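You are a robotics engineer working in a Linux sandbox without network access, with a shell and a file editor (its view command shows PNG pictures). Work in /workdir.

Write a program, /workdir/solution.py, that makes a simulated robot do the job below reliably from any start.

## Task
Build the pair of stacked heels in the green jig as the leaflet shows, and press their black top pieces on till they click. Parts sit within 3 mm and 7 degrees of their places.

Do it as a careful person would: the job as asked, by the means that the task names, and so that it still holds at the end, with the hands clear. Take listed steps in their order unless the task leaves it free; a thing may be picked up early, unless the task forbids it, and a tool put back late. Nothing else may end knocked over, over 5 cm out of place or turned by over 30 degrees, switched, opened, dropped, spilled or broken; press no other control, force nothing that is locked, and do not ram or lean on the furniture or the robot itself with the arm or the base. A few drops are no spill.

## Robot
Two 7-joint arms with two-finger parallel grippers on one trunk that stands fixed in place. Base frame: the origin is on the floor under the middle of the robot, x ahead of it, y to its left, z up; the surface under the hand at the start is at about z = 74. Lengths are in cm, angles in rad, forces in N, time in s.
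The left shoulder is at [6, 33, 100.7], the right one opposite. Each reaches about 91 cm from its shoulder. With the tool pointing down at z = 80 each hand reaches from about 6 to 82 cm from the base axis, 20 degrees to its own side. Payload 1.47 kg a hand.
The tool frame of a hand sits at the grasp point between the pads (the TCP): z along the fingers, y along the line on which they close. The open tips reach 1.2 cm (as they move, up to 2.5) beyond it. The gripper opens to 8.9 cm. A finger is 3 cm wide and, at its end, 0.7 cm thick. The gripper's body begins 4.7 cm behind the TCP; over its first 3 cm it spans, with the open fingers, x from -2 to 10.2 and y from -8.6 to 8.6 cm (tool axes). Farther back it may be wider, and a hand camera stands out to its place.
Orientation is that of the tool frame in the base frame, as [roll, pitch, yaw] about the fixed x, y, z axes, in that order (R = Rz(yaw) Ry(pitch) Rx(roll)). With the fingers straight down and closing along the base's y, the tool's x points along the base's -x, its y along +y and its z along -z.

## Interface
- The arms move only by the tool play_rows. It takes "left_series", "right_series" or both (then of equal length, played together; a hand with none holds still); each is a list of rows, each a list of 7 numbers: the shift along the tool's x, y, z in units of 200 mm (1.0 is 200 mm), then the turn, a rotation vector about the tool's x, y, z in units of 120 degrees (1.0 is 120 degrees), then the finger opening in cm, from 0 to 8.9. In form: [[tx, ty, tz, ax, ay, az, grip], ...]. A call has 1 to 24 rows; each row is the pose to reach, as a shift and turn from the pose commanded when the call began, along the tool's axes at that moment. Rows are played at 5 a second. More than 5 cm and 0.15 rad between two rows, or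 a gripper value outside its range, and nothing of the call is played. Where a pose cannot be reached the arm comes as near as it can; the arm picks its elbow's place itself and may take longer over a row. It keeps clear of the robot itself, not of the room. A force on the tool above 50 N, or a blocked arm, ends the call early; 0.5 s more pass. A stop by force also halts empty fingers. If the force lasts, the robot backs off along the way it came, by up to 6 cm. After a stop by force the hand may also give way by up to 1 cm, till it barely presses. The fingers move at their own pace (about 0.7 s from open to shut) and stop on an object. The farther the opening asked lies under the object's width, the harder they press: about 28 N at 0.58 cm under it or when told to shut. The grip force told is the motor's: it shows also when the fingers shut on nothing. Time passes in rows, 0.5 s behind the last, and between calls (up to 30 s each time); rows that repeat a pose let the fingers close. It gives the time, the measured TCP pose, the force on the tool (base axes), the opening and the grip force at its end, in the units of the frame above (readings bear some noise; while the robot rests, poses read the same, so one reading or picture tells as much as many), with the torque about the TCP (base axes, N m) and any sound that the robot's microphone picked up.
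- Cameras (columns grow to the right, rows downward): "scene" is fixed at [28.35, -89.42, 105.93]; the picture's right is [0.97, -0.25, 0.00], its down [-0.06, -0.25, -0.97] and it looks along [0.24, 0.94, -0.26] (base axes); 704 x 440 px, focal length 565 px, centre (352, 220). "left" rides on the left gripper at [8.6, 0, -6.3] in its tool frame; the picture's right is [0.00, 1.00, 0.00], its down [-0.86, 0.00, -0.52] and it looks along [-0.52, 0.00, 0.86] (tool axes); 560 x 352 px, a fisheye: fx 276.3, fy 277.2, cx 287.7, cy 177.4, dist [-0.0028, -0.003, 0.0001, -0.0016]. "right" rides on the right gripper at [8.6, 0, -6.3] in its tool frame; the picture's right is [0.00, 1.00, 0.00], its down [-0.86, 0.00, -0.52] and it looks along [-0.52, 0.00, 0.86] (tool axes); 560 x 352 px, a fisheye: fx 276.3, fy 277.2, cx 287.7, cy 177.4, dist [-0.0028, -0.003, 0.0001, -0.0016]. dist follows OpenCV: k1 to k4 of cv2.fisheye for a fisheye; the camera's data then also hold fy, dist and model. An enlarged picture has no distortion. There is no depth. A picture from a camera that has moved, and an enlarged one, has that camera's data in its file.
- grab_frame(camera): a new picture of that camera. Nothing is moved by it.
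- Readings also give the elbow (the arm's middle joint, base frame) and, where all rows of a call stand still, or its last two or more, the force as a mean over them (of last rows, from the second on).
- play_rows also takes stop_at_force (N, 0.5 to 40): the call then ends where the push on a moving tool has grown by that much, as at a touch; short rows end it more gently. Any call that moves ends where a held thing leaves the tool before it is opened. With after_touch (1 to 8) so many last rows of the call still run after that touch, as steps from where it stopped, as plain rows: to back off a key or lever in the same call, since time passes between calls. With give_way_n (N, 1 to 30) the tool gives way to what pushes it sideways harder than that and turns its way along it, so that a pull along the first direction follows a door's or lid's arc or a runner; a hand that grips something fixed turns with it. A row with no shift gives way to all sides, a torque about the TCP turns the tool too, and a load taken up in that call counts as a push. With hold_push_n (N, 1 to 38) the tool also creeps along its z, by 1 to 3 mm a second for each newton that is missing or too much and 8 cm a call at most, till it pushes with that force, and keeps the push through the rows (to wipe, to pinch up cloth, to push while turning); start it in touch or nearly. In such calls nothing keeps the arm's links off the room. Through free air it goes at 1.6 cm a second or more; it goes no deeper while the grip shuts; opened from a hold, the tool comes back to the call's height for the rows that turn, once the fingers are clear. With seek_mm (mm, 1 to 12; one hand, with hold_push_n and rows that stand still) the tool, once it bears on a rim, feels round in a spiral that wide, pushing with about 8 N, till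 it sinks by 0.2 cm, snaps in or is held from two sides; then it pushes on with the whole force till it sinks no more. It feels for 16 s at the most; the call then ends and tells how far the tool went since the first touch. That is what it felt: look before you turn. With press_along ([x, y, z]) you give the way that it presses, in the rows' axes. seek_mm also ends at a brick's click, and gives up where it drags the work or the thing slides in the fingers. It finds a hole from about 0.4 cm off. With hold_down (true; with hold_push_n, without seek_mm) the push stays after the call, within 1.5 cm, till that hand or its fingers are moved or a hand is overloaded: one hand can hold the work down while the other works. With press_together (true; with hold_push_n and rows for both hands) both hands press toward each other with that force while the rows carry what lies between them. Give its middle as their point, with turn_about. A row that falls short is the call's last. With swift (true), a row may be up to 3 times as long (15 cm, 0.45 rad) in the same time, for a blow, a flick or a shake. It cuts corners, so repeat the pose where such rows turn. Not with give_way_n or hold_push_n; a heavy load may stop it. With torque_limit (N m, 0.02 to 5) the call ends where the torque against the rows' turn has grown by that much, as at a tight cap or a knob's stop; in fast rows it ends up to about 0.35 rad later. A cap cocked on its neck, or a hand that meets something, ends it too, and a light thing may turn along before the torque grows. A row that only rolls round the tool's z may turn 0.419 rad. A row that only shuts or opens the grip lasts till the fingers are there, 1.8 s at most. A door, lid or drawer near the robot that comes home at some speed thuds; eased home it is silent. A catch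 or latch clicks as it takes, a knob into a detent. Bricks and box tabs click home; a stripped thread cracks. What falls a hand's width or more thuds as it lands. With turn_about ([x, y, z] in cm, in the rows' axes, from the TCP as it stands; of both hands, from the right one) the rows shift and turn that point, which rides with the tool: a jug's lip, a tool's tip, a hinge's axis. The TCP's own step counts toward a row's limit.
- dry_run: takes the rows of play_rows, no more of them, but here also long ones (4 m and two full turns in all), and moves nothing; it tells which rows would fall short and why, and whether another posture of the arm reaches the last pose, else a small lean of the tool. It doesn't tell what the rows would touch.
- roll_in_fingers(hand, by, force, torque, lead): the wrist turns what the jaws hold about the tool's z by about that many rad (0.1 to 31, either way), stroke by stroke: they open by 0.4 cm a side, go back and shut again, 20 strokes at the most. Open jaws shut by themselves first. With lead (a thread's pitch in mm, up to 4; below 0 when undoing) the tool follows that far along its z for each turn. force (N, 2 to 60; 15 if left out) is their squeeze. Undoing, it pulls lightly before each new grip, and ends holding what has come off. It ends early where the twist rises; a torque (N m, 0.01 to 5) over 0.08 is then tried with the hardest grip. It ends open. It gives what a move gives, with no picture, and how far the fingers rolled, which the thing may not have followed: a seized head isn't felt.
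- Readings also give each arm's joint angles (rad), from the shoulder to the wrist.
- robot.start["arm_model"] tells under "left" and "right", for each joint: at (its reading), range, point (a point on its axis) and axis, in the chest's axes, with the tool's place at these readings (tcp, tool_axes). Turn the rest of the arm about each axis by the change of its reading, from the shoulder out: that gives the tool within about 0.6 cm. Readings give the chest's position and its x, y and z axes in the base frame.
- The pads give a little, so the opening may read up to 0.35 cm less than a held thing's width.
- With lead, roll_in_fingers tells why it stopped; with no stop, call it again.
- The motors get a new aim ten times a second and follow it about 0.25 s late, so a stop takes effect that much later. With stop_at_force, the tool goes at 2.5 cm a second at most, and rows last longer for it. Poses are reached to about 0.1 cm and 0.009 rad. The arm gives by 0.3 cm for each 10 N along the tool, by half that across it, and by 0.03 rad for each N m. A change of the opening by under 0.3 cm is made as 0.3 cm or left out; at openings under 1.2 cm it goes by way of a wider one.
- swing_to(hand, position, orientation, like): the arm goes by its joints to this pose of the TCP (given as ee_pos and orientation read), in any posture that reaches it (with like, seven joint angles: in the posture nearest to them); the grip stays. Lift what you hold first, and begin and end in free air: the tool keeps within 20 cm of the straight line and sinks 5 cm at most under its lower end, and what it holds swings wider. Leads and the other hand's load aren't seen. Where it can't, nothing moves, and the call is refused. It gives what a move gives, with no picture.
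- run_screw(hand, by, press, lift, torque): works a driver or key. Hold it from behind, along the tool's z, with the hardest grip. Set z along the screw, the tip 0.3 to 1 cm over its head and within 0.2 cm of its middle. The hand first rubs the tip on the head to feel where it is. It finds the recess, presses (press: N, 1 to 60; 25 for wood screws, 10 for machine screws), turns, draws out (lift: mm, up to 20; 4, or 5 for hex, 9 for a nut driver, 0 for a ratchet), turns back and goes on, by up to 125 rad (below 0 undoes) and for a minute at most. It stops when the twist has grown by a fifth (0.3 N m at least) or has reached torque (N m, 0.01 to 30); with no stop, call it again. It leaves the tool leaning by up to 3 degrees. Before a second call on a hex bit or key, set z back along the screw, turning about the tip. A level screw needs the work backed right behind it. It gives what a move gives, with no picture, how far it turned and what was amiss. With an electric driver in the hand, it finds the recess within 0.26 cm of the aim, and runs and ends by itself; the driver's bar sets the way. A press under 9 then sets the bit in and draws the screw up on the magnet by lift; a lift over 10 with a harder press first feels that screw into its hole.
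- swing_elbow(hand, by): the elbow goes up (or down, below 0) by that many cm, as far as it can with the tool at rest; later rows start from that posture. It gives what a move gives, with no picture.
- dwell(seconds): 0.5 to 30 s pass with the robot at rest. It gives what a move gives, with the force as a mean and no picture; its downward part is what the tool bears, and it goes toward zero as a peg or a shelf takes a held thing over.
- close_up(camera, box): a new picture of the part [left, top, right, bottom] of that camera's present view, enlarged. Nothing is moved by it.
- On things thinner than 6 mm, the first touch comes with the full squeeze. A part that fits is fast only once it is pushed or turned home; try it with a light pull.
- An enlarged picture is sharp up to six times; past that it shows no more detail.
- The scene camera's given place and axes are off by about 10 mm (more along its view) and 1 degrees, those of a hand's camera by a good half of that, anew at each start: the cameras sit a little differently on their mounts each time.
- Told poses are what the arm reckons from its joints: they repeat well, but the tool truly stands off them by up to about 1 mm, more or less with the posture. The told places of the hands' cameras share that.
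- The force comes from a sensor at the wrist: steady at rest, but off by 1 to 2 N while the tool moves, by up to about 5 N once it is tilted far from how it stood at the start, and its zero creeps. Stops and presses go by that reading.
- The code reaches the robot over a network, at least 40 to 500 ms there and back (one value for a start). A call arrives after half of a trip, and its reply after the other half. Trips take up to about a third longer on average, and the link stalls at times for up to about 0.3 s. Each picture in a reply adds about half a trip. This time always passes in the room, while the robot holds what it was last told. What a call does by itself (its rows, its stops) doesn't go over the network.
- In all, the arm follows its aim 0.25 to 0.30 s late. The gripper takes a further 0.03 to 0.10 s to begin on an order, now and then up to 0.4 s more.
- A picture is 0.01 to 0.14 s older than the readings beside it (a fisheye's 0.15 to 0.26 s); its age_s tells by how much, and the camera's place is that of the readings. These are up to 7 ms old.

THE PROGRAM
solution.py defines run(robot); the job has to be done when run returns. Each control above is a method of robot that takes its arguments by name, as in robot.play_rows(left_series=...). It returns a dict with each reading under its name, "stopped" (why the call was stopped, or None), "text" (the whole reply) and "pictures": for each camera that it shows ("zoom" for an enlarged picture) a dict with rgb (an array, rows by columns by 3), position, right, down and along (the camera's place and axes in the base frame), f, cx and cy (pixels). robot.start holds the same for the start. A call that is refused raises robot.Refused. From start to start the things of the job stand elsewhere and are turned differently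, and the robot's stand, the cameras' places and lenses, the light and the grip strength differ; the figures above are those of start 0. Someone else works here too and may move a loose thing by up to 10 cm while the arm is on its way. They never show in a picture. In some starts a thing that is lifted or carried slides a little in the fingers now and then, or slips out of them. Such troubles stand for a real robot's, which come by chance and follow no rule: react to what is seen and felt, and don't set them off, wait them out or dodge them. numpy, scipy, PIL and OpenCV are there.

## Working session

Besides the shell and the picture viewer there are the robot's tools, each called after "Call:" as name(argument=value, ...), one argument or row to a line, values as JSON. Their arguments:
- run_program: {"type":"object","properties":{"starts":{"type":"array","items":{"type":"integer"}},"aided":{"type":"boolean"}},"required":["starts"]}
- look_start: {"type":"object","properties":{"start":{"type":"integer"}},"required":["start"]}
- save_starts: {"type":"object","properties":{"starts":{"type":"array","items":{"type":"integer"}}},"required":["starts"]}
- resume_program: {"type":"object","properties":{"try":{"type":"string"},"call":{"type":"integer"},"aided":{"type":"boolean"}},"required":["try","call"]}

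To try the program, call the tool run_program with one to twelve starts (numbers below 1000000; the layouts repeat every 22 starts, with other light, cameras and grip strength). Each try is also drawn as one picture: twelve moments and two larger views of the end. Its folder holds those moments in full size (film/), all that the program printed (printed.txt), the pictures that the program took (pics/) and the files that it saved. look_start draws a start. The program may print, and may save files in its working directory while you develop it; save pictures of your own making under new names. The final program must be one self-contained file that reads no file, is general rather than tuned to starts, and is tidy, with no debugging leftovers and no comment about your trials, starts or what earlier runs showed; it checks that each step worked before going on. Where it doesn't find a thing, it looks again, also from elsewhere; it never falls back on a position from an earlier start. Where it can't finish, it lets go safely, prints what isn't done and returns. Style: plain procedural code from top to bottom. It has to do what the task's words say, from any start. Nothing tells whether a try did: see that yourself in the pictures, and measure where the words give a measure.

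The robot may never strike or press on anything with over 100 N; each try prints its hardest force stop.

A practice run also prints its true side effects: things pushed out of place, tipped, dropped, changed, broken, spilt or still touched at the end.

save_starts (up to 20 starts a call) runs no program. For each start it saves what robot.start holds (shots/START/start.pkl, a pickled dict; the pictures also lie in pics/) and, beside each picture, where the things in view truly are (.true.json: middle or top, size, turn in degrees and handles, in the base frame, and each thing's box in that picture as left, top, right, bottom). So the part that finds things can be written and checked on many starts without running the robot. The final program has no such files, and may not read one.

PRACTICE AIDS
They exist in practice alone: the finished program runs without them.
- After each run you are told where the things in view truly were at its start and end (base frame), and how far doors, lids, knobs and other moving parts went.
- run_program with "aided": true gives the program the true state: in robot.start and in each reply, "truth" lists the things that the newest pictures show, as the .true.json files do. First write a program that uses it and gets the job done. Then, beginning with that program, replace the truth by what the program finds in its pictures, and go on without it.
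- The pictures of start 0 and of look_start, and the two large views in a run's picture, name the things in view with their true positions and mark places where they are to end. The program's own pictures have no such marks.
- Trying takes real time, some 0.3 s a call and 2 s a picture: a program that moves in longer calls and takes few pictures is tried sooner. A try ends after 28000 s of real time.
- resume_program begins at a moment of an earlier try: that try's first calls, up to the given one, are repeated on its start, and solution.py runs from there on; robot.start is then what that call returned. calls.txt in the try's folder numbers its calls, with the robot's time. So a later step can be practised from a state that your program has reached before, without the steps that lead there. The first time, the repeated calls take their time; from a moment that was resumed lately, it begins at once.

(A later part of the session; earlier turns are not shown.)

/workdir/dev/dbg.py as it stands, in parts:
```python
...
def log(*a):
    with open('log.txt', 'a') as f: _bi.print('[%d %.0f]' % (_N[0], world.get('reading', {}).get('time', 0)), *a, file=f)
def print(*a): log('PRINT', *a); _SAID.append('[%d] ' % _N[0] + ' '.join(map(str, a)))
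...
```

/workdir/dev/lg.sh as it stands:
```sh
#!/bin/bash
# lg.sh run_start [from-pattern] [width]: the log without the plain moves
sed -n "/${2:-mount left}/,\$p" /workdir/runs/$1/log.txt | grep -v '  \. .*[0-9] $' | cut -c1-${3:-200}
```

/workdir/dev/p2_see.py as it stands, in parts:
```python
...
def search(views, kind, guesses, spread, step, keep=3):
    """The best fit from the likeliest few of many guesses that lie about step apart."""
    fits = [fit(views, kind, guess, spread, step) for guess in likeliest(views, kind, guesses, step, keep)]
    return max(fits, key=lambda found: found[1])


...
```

Call:
run_program(
  starts=[0,3,9,11],
  aided=true,
)

```text
start 0: the program ran to its end; ended at 895 s after 347 calls; force stops 0; side effects: none; picture: runs/015_start0/film.png
truly, at the start (base frame, cm): heel seat middle [77.3, 2.4, 74.7], turned -59.0 degrees; heel dowel middle [71.9, 25.6, 76.9], turned -61.0 degrees; heel dowel middle [74.3, 21.2, 76.9], turned -61.0 degrees; heel lift middle [35.1, 12.8, 74.5], turned 114.0 degrees; heel lift middle [39.7, 29.0, 74.5], turned 135.0 degrees; heel lift middle [39.7, 3.1, 74.5], turned -145.0 degrees; heel seat middle [49.0, -31.6, 74.7], turned -109.0 degrees; heel dowel middle [62.2, -22.0, 76.9], turned -57.0 degrees; heel dowel middle [65.0, -26.1, 76.9], turned -57.0 degrees; heel lift middle [42.0, -15.3, 74.5], turned 136.0 degrees; heel lift middle [64.8, -38.1, 74.5], turned -131.0 degrees; heel lift middle [49.3, -43.2, 74.5], turned -79.0 degrees; top piece middle [48.7, 45.1, 74.5], turned 101.0 degrees; top piece middle [78.8, -23.6, 74.5], turned 53.0 degrees; dowel holder middle [73.1, 23.4, 75.0], turned -61.0 degrees; dowel holder middle [63.6, -24.1, 75.0], turned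 -57.0 degrees
truly, at the end (base frame, cm): heel seat middle [61.1, -6.1, 75.7], turned -90.0 degrees; heel dowel middle [60.7, -7.2, 77.7], turned 34.0 degrees; heel lift middle [61.1, -6.2, 77.0], turned -90.0 degrees; heel lift middle [61.0, 6.1, 78.0], turned -89.0 degrees; heel lift middle [60.9, -6.2, 79.0], turned -90.0 degrees; heel seat middle [61.2, 6.1, 75.7], turned -90.0 degrees; heel dowel middle [60.7, -5.0, 77.7], turned -49.0 degrees; heel lift middle [61.1, 6.1, 77.0], turned -89.0 degrees; heel lift middle [61.0, -6.2, 78.0], turned -90.0 degrees; heel lift middle [60.9, 6.1, 79.0], turned -89.0 degrees; top piece middle [60.8, 6.1, 80.1], turned -89.0 degrees; top piece middle [60.8, -6.1, 80.1], turned -90.0 degrees; dowel holder middle [63.6, -24.0, 75.0], turned -57.0 degrees; dowel holder middle [73.1, 23.6, 75.0], turned -61.0 degrees
[60] Trouble: a seat slipped out of the fingers.
[135] Trouble: a dowel slipped out of the fingers.
[160] Trouble: a dowel slipped out of the fingers.
[201] Trouble: a brown lift slipped out of the fingers.
[316] Trouble: a top piece slipped out of the fingers.
[347] Both heels are built and their top pieces have clicked on.

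start 3: the program ran to its end; ended at 644 s after 266 calls; force stops 0; side effects: none; picture: runs/015_start3/film.png
truly, at the start (base frame, cm): heel seat middle [41.4, -3.9, 74.7], turned -82.0 degrees; heel dowel middle [73.2, 10.7, 76.9], turned -64.0 degrees; heel dowel middle [75.4, 6.2, 76.9], turned -64.0 degrees; heel lift middle [42.7, -17.0, 74.5], turned 165.0 degrees; heel lift middle [50.8, -17.3, 74.5], turned -15.0 degrees; heel lift middle [74.1, -14.1, 74.5], turned -104.0 degrees; heel seat middle [73.0, -26.7, 74.7], turned 157.0 degrees; heel dowel middle [65.9, -35.3, 76.9], turned -82.0 degrees; heel dowel middle [66.6, -40.2, 76.9], turned -82.0 degrees; heel lift middle [48.1, -31.3, 74.5], turned 22.0 degrees; heel lift middle [57.0, -37.2, 74.5], turned -115.0 degrees; heel lift middle [67.6, -49.4, 74.5], turned 81.0 degrees; top piece middle [65.5, 24.3, 74.5], turned 12.0 degrees; top piece middle [34.8, -47.0, 74.5], turned -107.0 degrees
truly, at the end (base frame, cm): heel seat middle [61.1, -21.0, 75.7], turned -90.0 degrees; heel dowel middle [60.7, -7.8, 77.7], turned -104.0 degrees; heel dowel middle [60.7, -10.0, 77.7], turned -36.0 degrees; heel lift middle [61.1, -9.0, 77.0], turned -93.0 degrees; heel lift middle [61.0, -8.9, 78.0], turned -91.0 degrees; heel lift middle [60.9, -8.9, 79.0], turned -93.0 degrees; heel seat middle [61.1, -8.9, 75.7], turned -90.0 degrees; heel dowel middle [60.7, -22.1, 77.7], turned -22.0 degrees; heel dowel middle [60.7, -19.9, 77.7], turned -46.0 degrees; heel lift middle [61.1, -21.0, 77.0], turned -90.0 degrees; heel lift middle [61.0, -21.0, 78.0], turned -89.0 degrees; heel lift middle [60.9, -21.0, 79.0], turned -89.0 degrees; top piece middle [60.8, -8.9, 80.1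], turned -91.0 degrees; top piece middle [60.8, -21.0, 80.1], turned -89.0 degrees; dowel holder middle [66.3, -37.9, 75.0], turned -82.0 degrees
[266] Both heels are built and their top pieces have clicked on.

start 9: the program ran to its end; ended at 769 s after 307 calls; force stops 0; side effects: none; picture: runs/015_start9/film.png
truly, at the start (base frame, cm): heel seat middle [56.2, 8.7, 74.7], turned 83.0 degrees; heel dowel middle [67.6, 20.2, 76.9], turned -117.0 degrees; heel dowel middle [65.3, 15.7, 76.9], turned -117.0 degrees; heel lift middle [47.8, 32.4, 74.5], turned -59.0 degrees; heel lift middle [72.6, -8.2, 74.5], turned 165.0 degrees; heel lift middle [45.8, 9.4, 74.5], turned -11.0 degrees; heel seat middle [73.2, -30.3, 74.7], turned -17.0 degrees; heel dowel middle [81.2, -31.2, 76.9], turned -89.0 degrees; heel dowel middle [81.3, -36.2, 76.9], turned -89.0 degrees; heel lift middle [45.1, -21.6, 74.5], turned -13.0 degrees; heel lift middle [69.5, -44.7, 74.5], turned 153.0 degrees; heel lift middle [37.8, -43.9, 74.5], turned -110.0 degrees; top piece middle [42.6, -7.1, 74.5], turned 34.0 degrees; top piece middle [53.5, -31.5, 74.5], turned -173.0 degrees; dowel holder middle [81.3, -33.7, 75.0], turned -89.0 degrees; dowel holder middle [66.4, 17.9, 75.0], turned -117.0 degrees
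truly, at the end (base frame, cm): heel seat middle [61.2, -16.1, 75.7], turned -90.0 degrees; heel dowel middle [60.7, -3.0, 77.7], turned -124.0 degrees; heel lift middle [61.1, -4.1, 77.0], turned -90.0 degrees; heel lift middle [61.0, -4.1, 78.0], turned -90.0 degrees; heel lift middle [60.9, -4.1, 79.0], turned -90.0 degrees; heel seat middle [61.2, -4.1, 75.7], turned -90.0 degrees; heel dowel middle [60.7, -17.2, 77.7], turned -43.0 degrees; heel dowel middle [60.7, -15.0, 77.7], turned -147.0 degrees; heel lift middle [61.1, -16.1, 77.0], turned -90.0 degrees; heel lift middle [61.0, -16.1, 78.0], turned -91.0 degrees; heel lift middle [60.9, -16.1, 79.0], turned 88.0 degrees; top piece middle [60.8, -16.1, 80.1], turned -91.0 degrees; top piece middle [60.9, -4.1, 80.1], turned -90.0 degrees; dowel holder middle [81.3, -33.7, 75.0], turned -89.0 degrees; dowel holder middle [66.4, 18.0, 75.0], turned -117.0 degrees
[57] Trouble: the fingers did not get hold of a seat.
[75] Trouble: a seat is not where it was.
[141] Trouble: a dowel slipped out of the fingers.
[229] Trouble: a red lift slipped out of the fingers.
[243] Trouble: a red lift slipped out of the fingers.
[307] Both heels are built and their top pieces have clicked on.

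start 11: the program ran to its end; ended at 704 s after 278 calls; force stops 0; side effects: none; picture: runs/015_start11/film.png
truly, at the start (base frame, cm): heel seat middle [72.0, 21.0, 74.7], turned -101.0 degrees; heel dowel middle [60.6, 9.8, 76.9], turned -84.0 degrees; heel dowel middle [61.1, 4.8, 76.9], turned -84.0 degrees; heel lift middle [73.0, 3.7, 74.5], turned 155.0 degrees; heel lift middle [48.4, 7.2, 74.5], turned -150.0 degrees; heel lift middle [42.4, -11.9, 74.5], turned 72.0 degrees; heel seat middle [33.2, -24.5, 74.7], turned 55.0 degrees; heel dowel middle [74.4, -36.7, 76.9], turned -122.0 degrees; heel dowel middle [71.8, -40.9, 76.9], turned -122.0 degrees; heel lift middle [47.2, -21.1, 74.5], turned 112.0 degrees; heel lift middle [37.5, -44.3, 74.5], turned 162.0 degrees; heel lift middle [63.7, -51.5, 74.5], turned 36.0 degrees; top piece middle [47.2, 30.8, 74.5], turned 124.0 degrees; top piece middle [46.0, -35.2, 74.5], turned 103.0 degrees; dowel holder middle [60.8, 7.3, 75.0], turned -84.0 degrees
truly, at the end (base frame, cm): heel seat middle [61.1, -8.9, 75.7], turned -90.0 degrees; heel dowel middle [60.7, -7.8, 77.7], turned -136.0 degrees; heel dowel middle [60.7, -10.0, 77.7], turned -92.0 degrees; heel lift middle [61.1, -8.9, 77.0], turned -90.0 degrees; heel lift middle [61.0, -8.9, 78.0], turned -90.0 degrees; heel lift middle [60.9, -8.9, 79.0], turned -91.0 degrees; heel seat middle [61.1, -21.0, 75.7], turned -90.0 degrees; heel lift middle [61.1, -21.1, 77.0], turned -89.0 degrees; heel lift middle [61.0, -21.0, 78.0], turned -89.0 degrees; heel lift middle [60.9, -21.0, 79.0], turned -89.0 degrees; top piece middle [60.8, -8.9, 80.1], turned -90.0 degrees; top piece middle [60.8, -21.0, 80.1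], turned -89.0 degrees; dowel holder middle [73.1, -38.8, 75.0], turned -122.0 degrees; leaflet middle [90.6, -26.8, 87.3], turned -94.0 degrees
[252] Trouble: the fingers did not get hold of a top piece.
[256] Trouble: a top piece is not where it was.
[278] Both heels are built and their top pieces have clicked on.
```

```bash
cd /workdir; dev/lg.sh 015_start9 | awk -F'[][ ]' '$2>=48 && $2<=90 || $2>=136 && $2<=165 || $2>=224 && $2<=262' | cut -c1-210
```

```text
[53 140] again seat 0.93 (73.22 -30.42 75.47 | 0.0 -0.1 -16.8) seat[73.2, -30.3, 74.7] y-17.0 t0
[57 152] PRINT Trouble: the fingers did not get hold of a seat.
[57 152] ===== seat right 1 3.1 (56.37 8.68 75.51 | -0.2 0.1 83.7) (61.20 -16.04 76.50 | 0.0 0.0 -90.1) (0.00 0.05 1.33 | 180.0 0.0 0.0)
[60 157] again seat 0.94 (56.39 8.68 75.49 | -0.1 0.1 83.3) seat[56.2, 8.7, 74.7] y83.0 t0
[65 173] load (-0.04 0.02 0.00 | 0.3 -0.3 0.1) seat 0.89 (61.26 -10.99 82.97 | 0.4 -0.1 -90.0) seat[61.3, -10.9, 82.2] y-90.0 t0
[65 173] place pocket 0.82 (61.24 -16.02 76.50 | 0.0 0.0 -90.0) (61.24 -16.02 76.50 | 0.0 0.0 -90.0) cal [ 61.28 -16.04]
[68 182]   . play_ r 3 stop=4 [61.33, -16.03, 77.84] F [-0.8, -0.2, 0.8] gap 5.67 J 0.5 0.6 -0.3 1.8 0.2 0.8 1.7 ['stopped in row 3 (right hand):']
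[68 184] feel seat True [0.06 0.04 0.01]
[71 187] sits True seat 0.83 (61.35 -16.00 76.46 | 0.0 0.1 -90.0) seat[61.3, -15.9, 75.7] y-90.0 t0
[71 187] ===== seat right 0 3.3 (73.22 -30.42 75.50 | 0.0 0.0 -16.8) (61.23 -4.04 76.50 | 0.0 0.0 -90.1) (0.00 0.05 1.33 | 180.0 0.0 180.0)
[75 197] again seat 0.14 (73.06 -30.42 75.59 | 0.1 0.0 -18.5) 
[75 197] PRINT Trouble: a seat is not where it was.
[75 197] ===== seat right 0 3.2 (66.93 -29.13 75.51 | -0.0 -0.0 -19.3) (61.23 -4.04 76.50 | 0.0 0.0 -90.1) (0.00 0.05 1.33 | 180.0 0.0 0.0)
[79 206] again seat 0.93 (66.95 -29.18 75.45 | 0.1 -0.1 -19.3) seat[66.9, -29.1, 74.7] y-19.0 t0
[83 219] load (-0.09 0.00 -0.01 | 0.1 0.0 0.1) seat 0.89 (61.30 1.04 83.01 | 0.1 -0.1 -90.0) seat[61.3, 1.1, 82.3] y-90.0 t0
[83 219] place pocket 0.78 (61.23 -4.02 76.50 | 0.0 0.0 -90.1) (61.23 -4.02 76.50 | 0.0 0.0 -90.1) cal [61.28 -4.04]
[86 229] feel seat True [ 0.06  0.02 -0.04]
[89 232] sits True seat 0.78 (61.35 -4.00 76.44 | 0.0 0.1 -90.0) seat[61.3, -4.0, 75.7] y-90.0 t0
[89 232] ===== dowel left 0 0.7 (67.74 20.08 79.22 | 0.3 0.9 -5.5) (60.83 -2.94 80.00 | 0.0 0.0 -22.1) (-0.40 0.00 0.68 | 180.0 0.0 0.0)
[138 347] load (-0.15 0.10 -0.05 | 0.0 0.2 0.0) dowel 0.74 (58.97 -10.11 86.09 | 0.2 0.4 -68.0) dowe[58.9, -10.1, 83.9] y-158.0 t0
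[138 347] place seat 0.93 (60.98 -14.92 80.00 | 0.0 0.0 -68.1) (60.98 -14.92 80.00 | 0.0 0.0 -68.1) cal [ 60.88 -14.94]
[139 347]   . play_ r 22 stop=5 [60.62, -14.43, 83.45] F [0.0, 0.0, -0.3] gap 0.0 J 0.8 0.6 -0.5 1.8 0.1 0.9 1.5 ['stopped in row 19 (right hand): the held thing left the tool; the commanded pose is n
[141 355] feel dowel EXC [-0.05  0.03  7.86]
[141 355] PRINT Trouble: a dowel slipped out of the fingers.
[141 355] ===== look for dowel [ 60.62 -14.43  83.45]
[143 359] sits True dowel 0.87 (60.94 -14.92 79.92 | 0.4 0.3 -90.0) dowe[60.9, -14.9, 77.7] y-148.0 t0
[143 359] ===== brown left 0 1.0 (47.87 32.48 75.04 | 0.0 0.0 -60.1) (61.23 -4.04 77.50 | 0.0 0.0 -90.1) (0.00 -0.03 1.37 | 180.0 0.0 0.0)
[147 368] again brown 0.83 (47.80 32.38 74.89 | 0.0 -0.4 -59.5) lift[47.8, 32.4, 74.5] y-59.0 t0
[151 381] load (-0.02 0.10 -0.09 | 0.1 -0.4 -0.2) brown 0.83 (61.42 1.00 82.36 | 0.2 -0.2 -90.2) lift[61.4, 1.0, 81.9] y-90.0 t0
[151 381] place seat 0.84 tip 0.75 tip 0.82 (61.30 -4.00 77.50 | 0.0 0.0 -90.5) (61.29 -3.99 77.50 | 0.0 0.0 -90.2) cal [61.23 -4.04]
[155 388]   . play_ l 17 stop=4 [61.26, -4.05, 78.95] F [-0.4, 0.0, 1.2] gap 5.56 J 0.5 0.9 0.2 1.2 -0.2 1.0 -0.9 ['stopped in row 17 (left hand):']
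[155 393] feel brown True [ 0.09 -0.03 -0.01]
[158 396] sits True brown 0.59 (61.41 -4.16 77.56 | -0.1 0.0 -90.5) seat[61.3, -4.0, 75.7] y-90.0 t0 lift[61.3, -4.0, 77.0] y-90.0 t0
[158 396] ===== brown right 1 1.0 (45.22 -21.39 75.07 | -0.2 -0.1 -12.5) (61.20 -16.04 77.50 | 0.0 0.0 -90.1) (0.00 -0.03 1.37 | 180.0 0.0 0.0)
[162 406] again brown 0.85 (45.15 -21.56 74.86 | 0.5 0.2 -12.8) lift[45.1, -21.6, 74.5] y-13.0 t0
[224 552] again red 0.81 (38.04 -43.91 74.95 | -0.2 1.3 -110.6) lift[37.8, -43.9, 74.5] y-110.0 t0
[227 560]   . play_ r 21  [47.91, -33.89, 83.87] F [-0.4, 0.0, 0.0] gap 4.44 J -0.0 0.0 0.0 2.4 0.0 0.7 -1.4 ['stopped in row 13 (right hand): the held thing left the tool; the commanded pose is now t
[229 567] PRINT Trouble: a red lift slipped out of the fingers.
[229 567] ===== look for red [ 47.91 -33.89  83.87]
[231 571] patches [([43.8, -37.9], 21.6)] TRUTH lift[43.8, -38.0, 74.5] y-99.0 t0 iece[53.5, -31.5, 74.5] y-173.0 t0
[235 580] stray red 0.82 red 0.82 red 0.83 red 0.82 ('(44.09 -38.09 74.98 | 0.4 0.8 -99.0)', array([ 44.09, -38.09,  74.48]), 'lift[43.8, -38.0, 74.5] y-99.0 t0')
[235 580] ===== red right 1 0.9 (44.09 -38.09 75.00 | 0.0 0.0 -99.0) (61.20 -16.04 79.50 | 0.0 0.0 -90.1) (0.00 -0.18 1.42 | 180.0 0.0 180.0)
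[238 590] again red 0.82 (44.11 -38.05 74.97 | -0.1 1.4 -98.8) lift[43.8, -38.0, 74.5] y-99.0 t0
[241 598]   . play_ r 19  [61.01, -21.11, 83.94] F [-0.4, 0.1, 0.3] gap 4.44 J -0.3 0.5 0.6 1.8 -0.3 0.9 -1.1 ['stopped in row 18 (right hand): the held thing left the tool; the commanded pose is now 
[243 606] PRINT Trouble: a red lift slipped out of the fingers.
[243 606] ===== look for red [ 61.01 -21.11  83.94]
[245 610] sits False red 0.48 (61.69 -15.87 79.43 | 0.1 0.1 -89.9) seat[61.3, -16.0, 75.7] y-89.0 t0 lift[61.2, -16.0, 77.0] y-89.0 t0 lift[61.1, -16.0, 78.0] y-90.0 t0
[247 613] patches [([57.2, -29.1], 21.9)] TRUTH seat[61.3, -16.0, 75.7] y-89.0 t0 dowe[60.9, -17.1, 77.7] y-43.0 t1 dowe[60.9, -14.9, 77.7] y-148.0 t0 lift[61.2, -16.0, 77.0] y-89.0 t0 lift[61.1, -16.
[251 622] stray red 0.82 red 0.82 red 0.82 red 0.82 ('(57.73 -29.15 75.50 | -11.4 -7.9 -112.4)', array([ 57.61, -29.18,  75.02]), 'lift[57.4, -29.1, 75.1] y68.0 t167')
[251 622] ===== red right 1 2.4 (57.73 -29.15 75.50 | -11.4 -7.9 -112.4) (61.20 -16.04 79.50 | 0.0 0.0 -90.1) (0.00 -0.18 1.42 | 180.0 0.0 180.0)
[254 630] again red 0.85 (57.76 -29.16 75.52 | -12.3 -7.3 -112.7) lift[57.4, -29.1, 75.1] y68.0 t167
[258 642] load (0.04 0.13 -0.08 | 0.8 1.0 -0.6) red 0.74 (61.32 -21.04 82.39 | 1.0 0.9 -90.5) lift[61.0, -21.0, 81.9] y90.0 t179
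[258 642] place tan 0.78 tip 0.84 tip 0.82 (61.38 -15.97 79.50 | 0.0 0.0 -90.1) (61.31 -16.01 79.50 | 0.0 0.0 -89.9) cal [ 61.28 -16.04]
[262 652] feel red True [ 0.05 -0.01  0.02]
```

View /workdir/runs/015_start9/film.png

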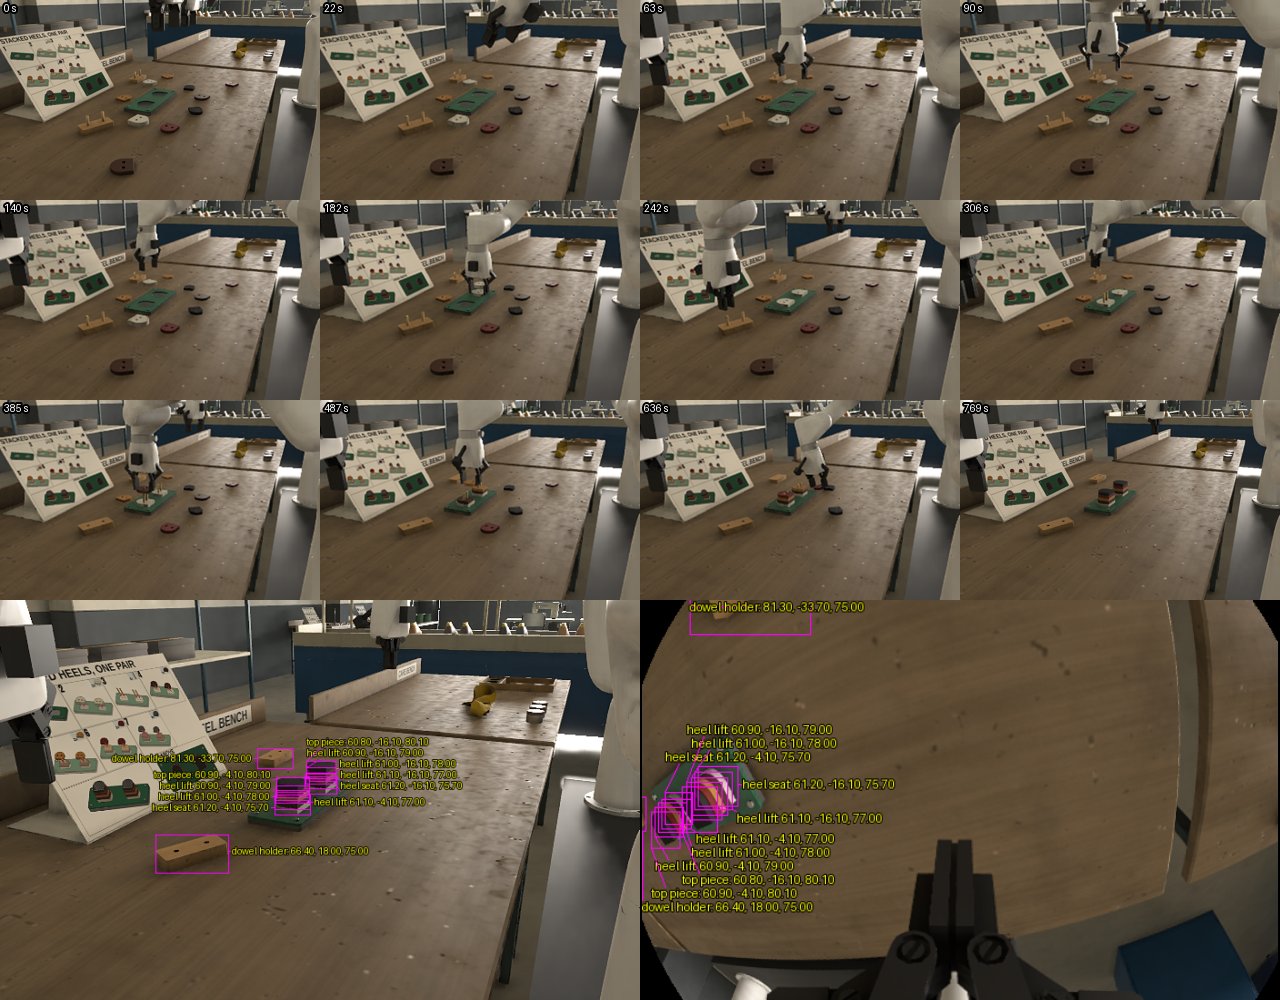

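```bash
cd /workdir; python3 dev/show.py 015_start9 238 254 nodots=1 cols=2 s=1.1; dev/lg.sh 015_start9 | awk -F'[][ ]' '$2>=53 && $2<=57' ; sed -n '/^\[5[3-7] /p' runs/015_start9/log.txt | cut -c1-200
```

```text
[53 140] again seat 0.93 (73.22 -30.42 75.47 | 0.0 -0.1 -16.8) seat[73.2, -30.3, 74.7] y-17.0 t0
[57 152] PRINT Trouble: the fingers did not get hold of a seat.
[57 152] ===== seat right 1 3.1 (56.37 8.68 75.51 | -0.2 0.1 83.7) (61.20 -16.04 76.50 | 0.0 0.0 -90.1) (0.00 0.05 1.33 | 180.0 0.0 0.0)
[53 140] again seat 0.93 (73.22 -30.42 75.47 | 0.0 -0.1 -16.8) seat[73.2, -30.3, 74.7] y-17.0 t0
[54 140]   . play_ r 20 stop=5 [73.23, -30.36, 76.83] F [-0.2, 0.0, 0.1] gap 7.28 J 0.1 0.9 -0.1 1.2 0.1 1.0 0.3 
[55 147]   . play_ r 3  [73.23, -30.37, 76.84] F [-0.1, 0.0, 0.0] gap 4.87 J 0.1 0.9 -0.1 1.2 0.1 1.0 0.3 
[56 148]   . play_ r 3  [73.23, -30.36, 76.84] F [-0.1, -0.1, 0.2] gap 7.28 J 0.1 0.9 -0.1 1.2 0.1 1.0 0.3 
[57 150]   . play_ r 8  [73.18, -30.38, 83.29] F [-0.6, -0.2, -0.3] gap 7.28 J 0.1 0.9 -0.1 1.2 0.1 1.1 0.3 
[57 152] PRINT Trouble: the fingers did not get hold of a seat.
[57 152] ===== seat right 1 3.1 (56.37 8.68 75.51 | -0.2 0.1 83.7) (61.20 -16.04 76.50 | 0.0 0.0 -90.1) (0.00 0.05 1.33 | 180.0 0.0 0.0)
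```

View /tmp/a.png

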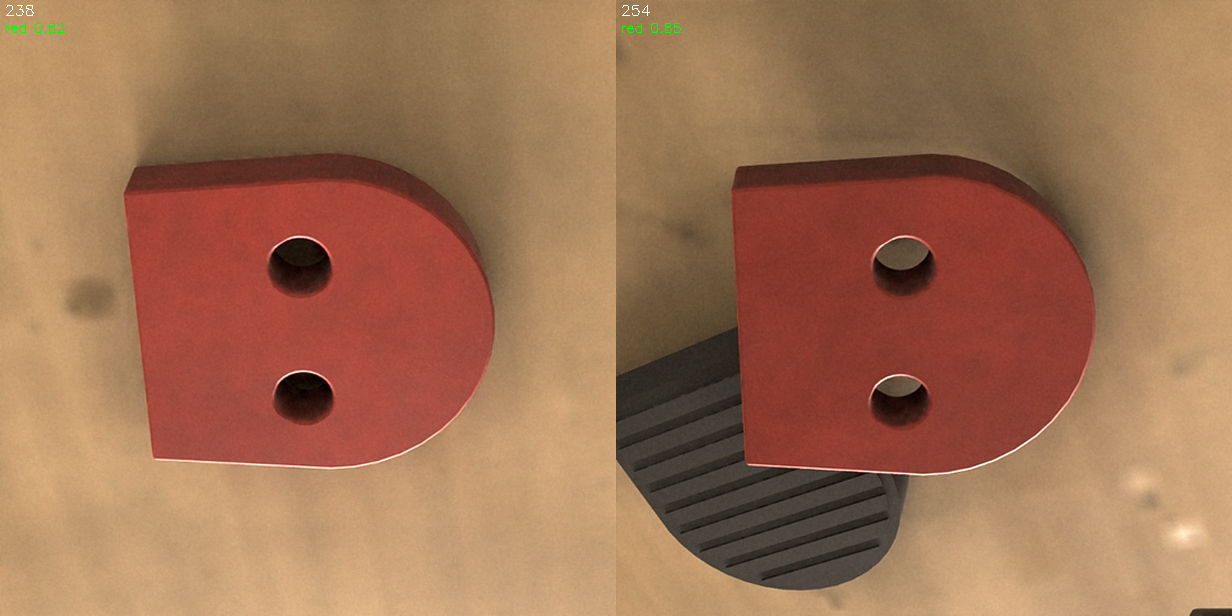

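```bash
cd /workdir; cat > dev/stats.py <<'E'
import re,sys,glob,collections,numpy as np
S=collections.defaultdict(list); out=[]
for pat in sys.argv[1:]:
  for f in sorted(glob.glob('/workdir/runs/%s*/log.txt'%pat)):
    run=f.split('/')[-2]; L=open(f).read().split('\n'); kind=None; clicks=[]; ev=[]; F=0
    for l in L:
        n=l[1:l.find(' ')]
        m=re.search(r'\] ===== (\w+)',l)
        if m: kind=m[1]
        m=re.search(r'\] sits (\w+) (\w+) ([\d.]+)',l)
        if m: S['sits '+m[1]+' '+m[2]].append((float(m[3]),run+':'+n))
        m=re.search(r'\] again (\w+) ([\d.]+)',l)
        if m: S['again '+m[1]].append((float(m[2]),run+':'+n))
        m=re.search(r'\] load \(.*?\) ((?:\w+ [\d.]+ )+)',l)
        if m: S['load '+kind].append((max(map(float,m[1].split()[1::2])),run+':'+n))
        m=re.search(r'\] place (\w+) ([\d.]+)',l)
        if m: S['place '+m[1]].append((float(m[2]),run+':'+n))
        if 'feel' in l and 'False' in l: ev.append(n+':miss-'+kind)
        if 'swing' in l: ev.append(n+':'+('swing' if 'REFUSED' not in l else 'REFUSED'))
        if 'heard' in l:
            m=re.search(r'F \[.*?, .*?, (.*?)\]',l); ev.append(n+':'+re.search(r'heard: ([^\']*)',l)[1]+'@'+m[1])
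        m=re.search(r'F \[(.*?)\]',l)
        if m and kind!='press': F=max(F,np.linalg.norm(eval(m[1])))
    print(run,'maxF %.0f'%F,' '.join(ev))
for k in sorted(S):
    v=sorted(S[k],reverse='False' in k); print('%-18s n=%3d med %.2f  worst %s'%(k,len(v),np.median([a for a,_ in v]),' '.join('%.2f@%s'%(a,b.replace('_start','/')) for a,b in v[:3])))
E
python3 dev/stats.py 015; grep -h -E "patches|stray|look for" runs/015_start0/log.txt | cut -c1-220; sed -n '/^\[24[7-9] /p;/^\[25[0-6] /p' runs/015_start11/log.txt | cut -c1-180;  sed -n '/===== press/,+11p' runs/015_start3/log.txt | cut -c1-150 | head -24
```

```text
015_start0 maxF 3 3:swing 14:swing 305:snap@29.8 344:snap@38.7
015_start11 maxF 3 3:swing 50:swing 242:snap@29.1 275:snap@21.7
015_start3 maxF 3 3:swing 50:swing 243:snap@37.6 263:snap@21.4
015_start9 maxF 8 3:swing 50:swing 282:snap@21.5 304:snap@31.5
again brown        n=  9 med 0.80  worst 0.72@015/0:195 0.78@015/11:137 0.78@015/11:152
again holder       n= 18 med 0.88  worst 0.78@015/0:141 0.79@015/0:130 0.79@015/9:93
again red          n= 10 med 0.81  worst 0.77@015/11:196 0.79@015/3:211 0.80@015/0:259
again seat         n= 11 med 0.93  worst 0.14@015/9:75 0.86@015/0:85 0.90@015/11:68
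again tan          n=  8 med 0.86  worst 0.83@015/0:228 0.84@015/11:167 0.85@015/3:167
again top          n= 11 med 0.83  worst 0.21@015/11:256 0.79@015/0:327 0.82@015/0:289
load brown         n=  8 med 0.79  worst 0.71@015/0:184 0.74@015/3:141 0.76@015/11:157
load dowel         n= 16 med 0.80  worst 0.70@015/0:105 0.74@015/9:138 0.77@015/0:170
load red           n=  8 med 0.81  worst 0.74@015/9:258 0.75@015/3:201 0.76@015/3:215
load seat          n=  9 med 0.88  worst 0.80@015/0:76 0.85@015/0:89 0.86@015/11:58
load tan           n=  8 med 0.79  worst 0.76@015/0:248 0.76@015/3:171 0.77@015/3:185
load top           n=  8 med 0.77  worst 0.67@015/0:331 0.74@015/9:292 0.75@015/3:253
place brown        n=  8 med 0.77  worst 0.70@015/0:232 0.73@015/0:248 0.73@015/11:186
place pocket       n=  9 med 0.78  worst 0.67@015/0:76 0.72@015/0:89 0.76@015/3:71
place red          n=  8 med 0.75  worst 0.67@015/0:331 0.68@015/9:292 0.72@015/3:231
place seat         n= 24 med 0.91  worst 0.77@015/0:184 0.78@015/0:105 0.82@015/3:156
place tan          n=  8 med 0.80  worst 0.78@015/0:263 0.78@015/11:216 0.78@015/9:258
sits False brown   n=  1 med 0.35  worst 0.35@015/0:203
sits False red     n=  1 med 0.48  worst 0.48@015/9:245
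sits False seat    n=  1 med 0.28  worst 0.28@015/0:62
sits False top     n=  1 med 0.28  worst 0.28@015/0:318
sits True brown    n=  8 med 0.79  worst 0.59@015/9:158 0.77@015/11:164 0.77@015/3:163
sits True dowel    n= 16 med 0.87  worst 0.84@015/0:112 0.84@015/9:131 0.85@015/9:116
sits True red      n=  8 med 0.82  worst 0.77@015/11:208 0.78@015/9:220 0.81@015/11:223
sits True seat     n=  8 med 0.80  worst 0.75@015/11:64 0.77@015/11:78 0.78@015/0:82
sits True tan      n=  8 med 0.84  worst 0.84@015/0:239 0.84@015/0:255 0.84@015/11:178
[60 161] ===== look for seat [61.11  5.99 82.48]
[64 167] patches [([60.5, 6.0], 33.4)] TRUTH seat[60.8, 5.9, 76.1] y-93.0 t8
[68 177] stray seat 0.83 seat 0.83 seat 0.83 seat 0.83 ('(60.80 6.00 76.82 | -6.8 -3.8 -92.9)', array([60.71,  5.96, 76.08]), 'seat[60.8, 5.9, 76.1] y-93.0 t8')
[135 347] ===== look for dowel [ 64.62 -26.09  84.89]
[138 350] patches [] TRUTH dowe[65.0, -26.1, 76.9] y-68.0 t0  hol[63.6, -24.0, 75.0] y-56.0 t0
[160 403] ===== look for dowel [71.58 25.84 85.6 ]
[163 406] patches [] TRUTH dowe[71.9, 25.7, 76.9] y-46.0 t0  hol[73.1, 23.5, 75.0] y-61.0 t0
[201 502] ===== look for brown [ 61.17 -10.86  83.79]
[205 510] patches [([58.9, -13.9], 26.0)] TRUTH seat[61.3, -6.0, 75.7] y-90.0 t0 dowe[60.9, -7.1, 77.7] y39.0 t0 lift[59.1, -14.0, 75.5] y-140.0 t21 dowe[60.9, -4.9, 77.7] y-45.0 t0
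[209 520] stray brown 0.81 brown 0.81 brown 0.81 brown 0.81 ('(59.09 -14.13 75.84 | -17.0 14.2 -140.8)', array([ 59.09, -13.95,  75.38]), 'lift[59.1, -14.0, 75.5] y-140.0 t21')
[316 805] ===== look for top [68.14 -9.98 84.2 ]
[320 812] patches [([69.6, -10.7], 22.5)] TRUTH seat[61.3, -6.0, 75.7] y-90.0 t0 dowe[60.9, -7.1, 77.7] y38.0 t0 lift[61.3, -6.0, 77.0] y-90.0 t0 lift[61.1, -6.0, 79.0] y-89.0 t0 dowe[60.9, -4.9, 77.7] y-47.0 t0 lift[61.
[324 820] stray top 0.75 top 0.75 top 0.75 top 0.75 ('(70.15 -10.49 75.02 | 0.0 0.0 -21.7)', array([ 70.15, -10.49,  74.52]), 'iece[70.1, -10.8, 74.5] y-22.0 t0')
[248 621] again top 0.83 (47.00 30.56 75.08 | 0.0 0.0 124.0) iece[47.2, 30.8, 74.5] y124.0 t0
[249 621]   . play_ l 21 stop=5 [47.27, 30.66, 76.47] F [0.1, -0.2, -0.1] gap 6.72 J 0.1 0.2 -0.0 2.5 0.0 0.5 2.2 
[250 628]   . play_ l 3  [47.27, 30.66, 76.47] F [0.1, -0.2, -0.1] gap 4.24 J 0.1 0.2 -0.0 2.5 0.0 0.5 2.2 
[251 629]   . play_ l 3  [47.27, 30.66, 76.47] F [0.1, -0.1, -0.1] gap 6.72 J 0.1 0.2 -0.0 2.5 0.0 0.5 2.2 
[252 631]   . play_ l 8  [47.23, 30.66, 83.42] F [0.2, -0.1, 0.0] gap 6.72 J 0.1 0.0 -0.0 2.4 -0.0 0.7 2.2 
[252 633] PRINT Trouble: the fingers did not get hold of a top piece.
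[252 633] ===== top left 0 1.1 (47.00 30.56 75.00 | 0.0 0.0 124.0) (61.21 -9.07 80.52 | 0.0 0.0 -90.0) (0.00 -0.25 1.44 | 180.0 0.0 180.0)
[253 633]   . play_ l 24  [47.21, 30.67, 83.37] F [0.2, -0.2, -0.2] gap 6.72 J 0.0 0.0 0.0 2.4 -0.0 0.7 -0.5 
[254 639]   . play_ l 6  [47.21, 30.69, 83.37] F [0.0, -0.4, -0.2] gap 6.72 J 0.0 0.0 0.0 2.4 -0.0 0.7 -0.9 
[256 641] again top 0.21 (47.04 30.65 74.98 | -0.1 -0.1 123.9) 
[256 641] PRINT Trouble: a top piece is not where it was.
[256 641] ===== top left 0 1.0 (55.61 27.93 75.04 | -0.0 0.1 128.0) (61.21 -9.07 80.52 | 0.0 0.0 -90.0) (0.00 -0.25 1.44 | 180.0 0.0 180.0)
[237 559] ===== press 0
[238 559]   . play_ l 5  [60.87, -9.03, 83.94] F [-0.7, 0.1, 0.3] gap 0.0 J 0.4 1.0 0.4 1.0 -0.4 1.2 -0.8 
[239 562]   . play_ l 20 stop=5 [60.89, -9.12, 83.14] F [-1.0, 0.3, 1.2] gap 0.0 J 0.4 1.0 0.4 1.0 -0.4 1.2 -0.8 ['stopped in row 16 (left hand):']
[240 565]   . play_ l 14 hold=12 give=2 [60.89, -9.17, 83.12] F [-2.8, 0.7, 12.1] gap 0.0 J 0.4 1.0 0.4 1.0 -0.4 1.2 -0.8 
[241 569]   . play_ l 14 hold=22 give=2 [60.87, -9.22, 83.11] F [-2.7, 0.8, 22.1] gap 0.0 J 0.4 1.0 0.4 1.0 -0.4 1.2 -0.8 
[242 572]   . play_ l 14 hold=30 give=2 [60.83, -9.2, 83.07] F [-1.8, 0.2, 30.7] gap 0.0 J 0.4 1.0 0.4 1.0 -0.4 1.2 -0.7 
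[243 576]   . play_ l 14 hold=38 give=2 [60.79, -9.22, 83.0] F [-0.1, -0.5, 37.6] gap 0.0 J 0.4 1.0 0.4 1.0 -0.4 1.2 -0.7 ['heard: snap']
[244 579]   . play_ l 14 hold=2 give=2 [60.31, -8.87, 83.06] F [0.4, -1.8, 2.8] gap 0.0 J 0.5 1.0 0.4 1.0 -0.4 1.2 -0.8 
[245 583]   . play_ l 7  [60.35, -8.89, 88.04] F [-0.7, 0.3, 0.2] gap 0.0 J 0.5 1.0 0.4 0.9 -0.3 1.4 -0.8 
[245 585] ===== top right 1 1.0 (35.17 -47.05 75.03 | -0.2 -0.2 -107.5) (61.25 -21.07 80.51 | 0.0 0.0 -90.0) (0.00 -0.25 1.44 | 180.0 0.0 180.0)
[246 585]   . play_ l 23  [58.11, 50.12, 97.91] F [-0.6, 0.4, 0.2] gap 0.0 J -0.3 0.3 -0.1 1.7 0.0 1.2 -0.0 
[247 590]   . play_ r 17  [35.0, -47.09, 83.36] F [0.6, -0.3, -0.3] gap 6.84 J -0.3 -0.3 -0.2 2.7 -0.1 0.7 -1.7 
[259 620] ===== press 1
[260 620]   . play_ r 5  [60.86, -21.0, 83.91] F [0.2, -0.1, -0.1] gap 0.0 J 0.1 0.4 0.1 1.8 -0.1 0.9 -1.3 
[261 623]   . play_ r 20 stop=5 [60.92, -21.03, 83.13] F [0.3, -0.2, 0.5] gap 0.0 J 0.1 0.5 0.1 1.8 -0.1 0.8 -1.3 ['stopped in row 16 (right hand)']
[262 627]   . play_ r 14 hold=12 give=2 [60.93, -21.02, 83.1] F [-0.2, -0.1, 11.1] gap 0.0 J 0.1 0.5 0.1 1.8 -0.1 0.8 -1.3 
[263 630]   . play_ r 14 hold=22 give=2 [60.93, -21.05, 83.0] F [-0.6, -0.1, 21.4] gap 0.0 J 0.1 0.5 0.1 1.8 -0.1 0.8 -1.3 ['heard: snap']
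[264 634]   . play_ r 14 hold=2 give=2 [60.46, -21.13, 83.02] F [0.3, 0.1, 2.7] gap 0.0 J 0.1 0.5 0.1 1.8 -0.1 0.8 -1.3 
[265 637]   . play_ r 7  [60.42, -21.19, 87.94] F [0.3, 0.0, -0.4] gap 0.0 J 0.1 0.4 0.1 1.8 -0.1 1.0 -1.3 
[266 639]   . play_ r 19  [57.97, -50.07, 97.89] F [0.2, -0.2, -0.3] gap 0.0 J -0.1 0.3 -0.2 1.7 0.1 1.2 -0.1 
[266 644] PRINT Both heels are built and their top pieces have clicked on.
[266 644] real time 777.5511286258698
```

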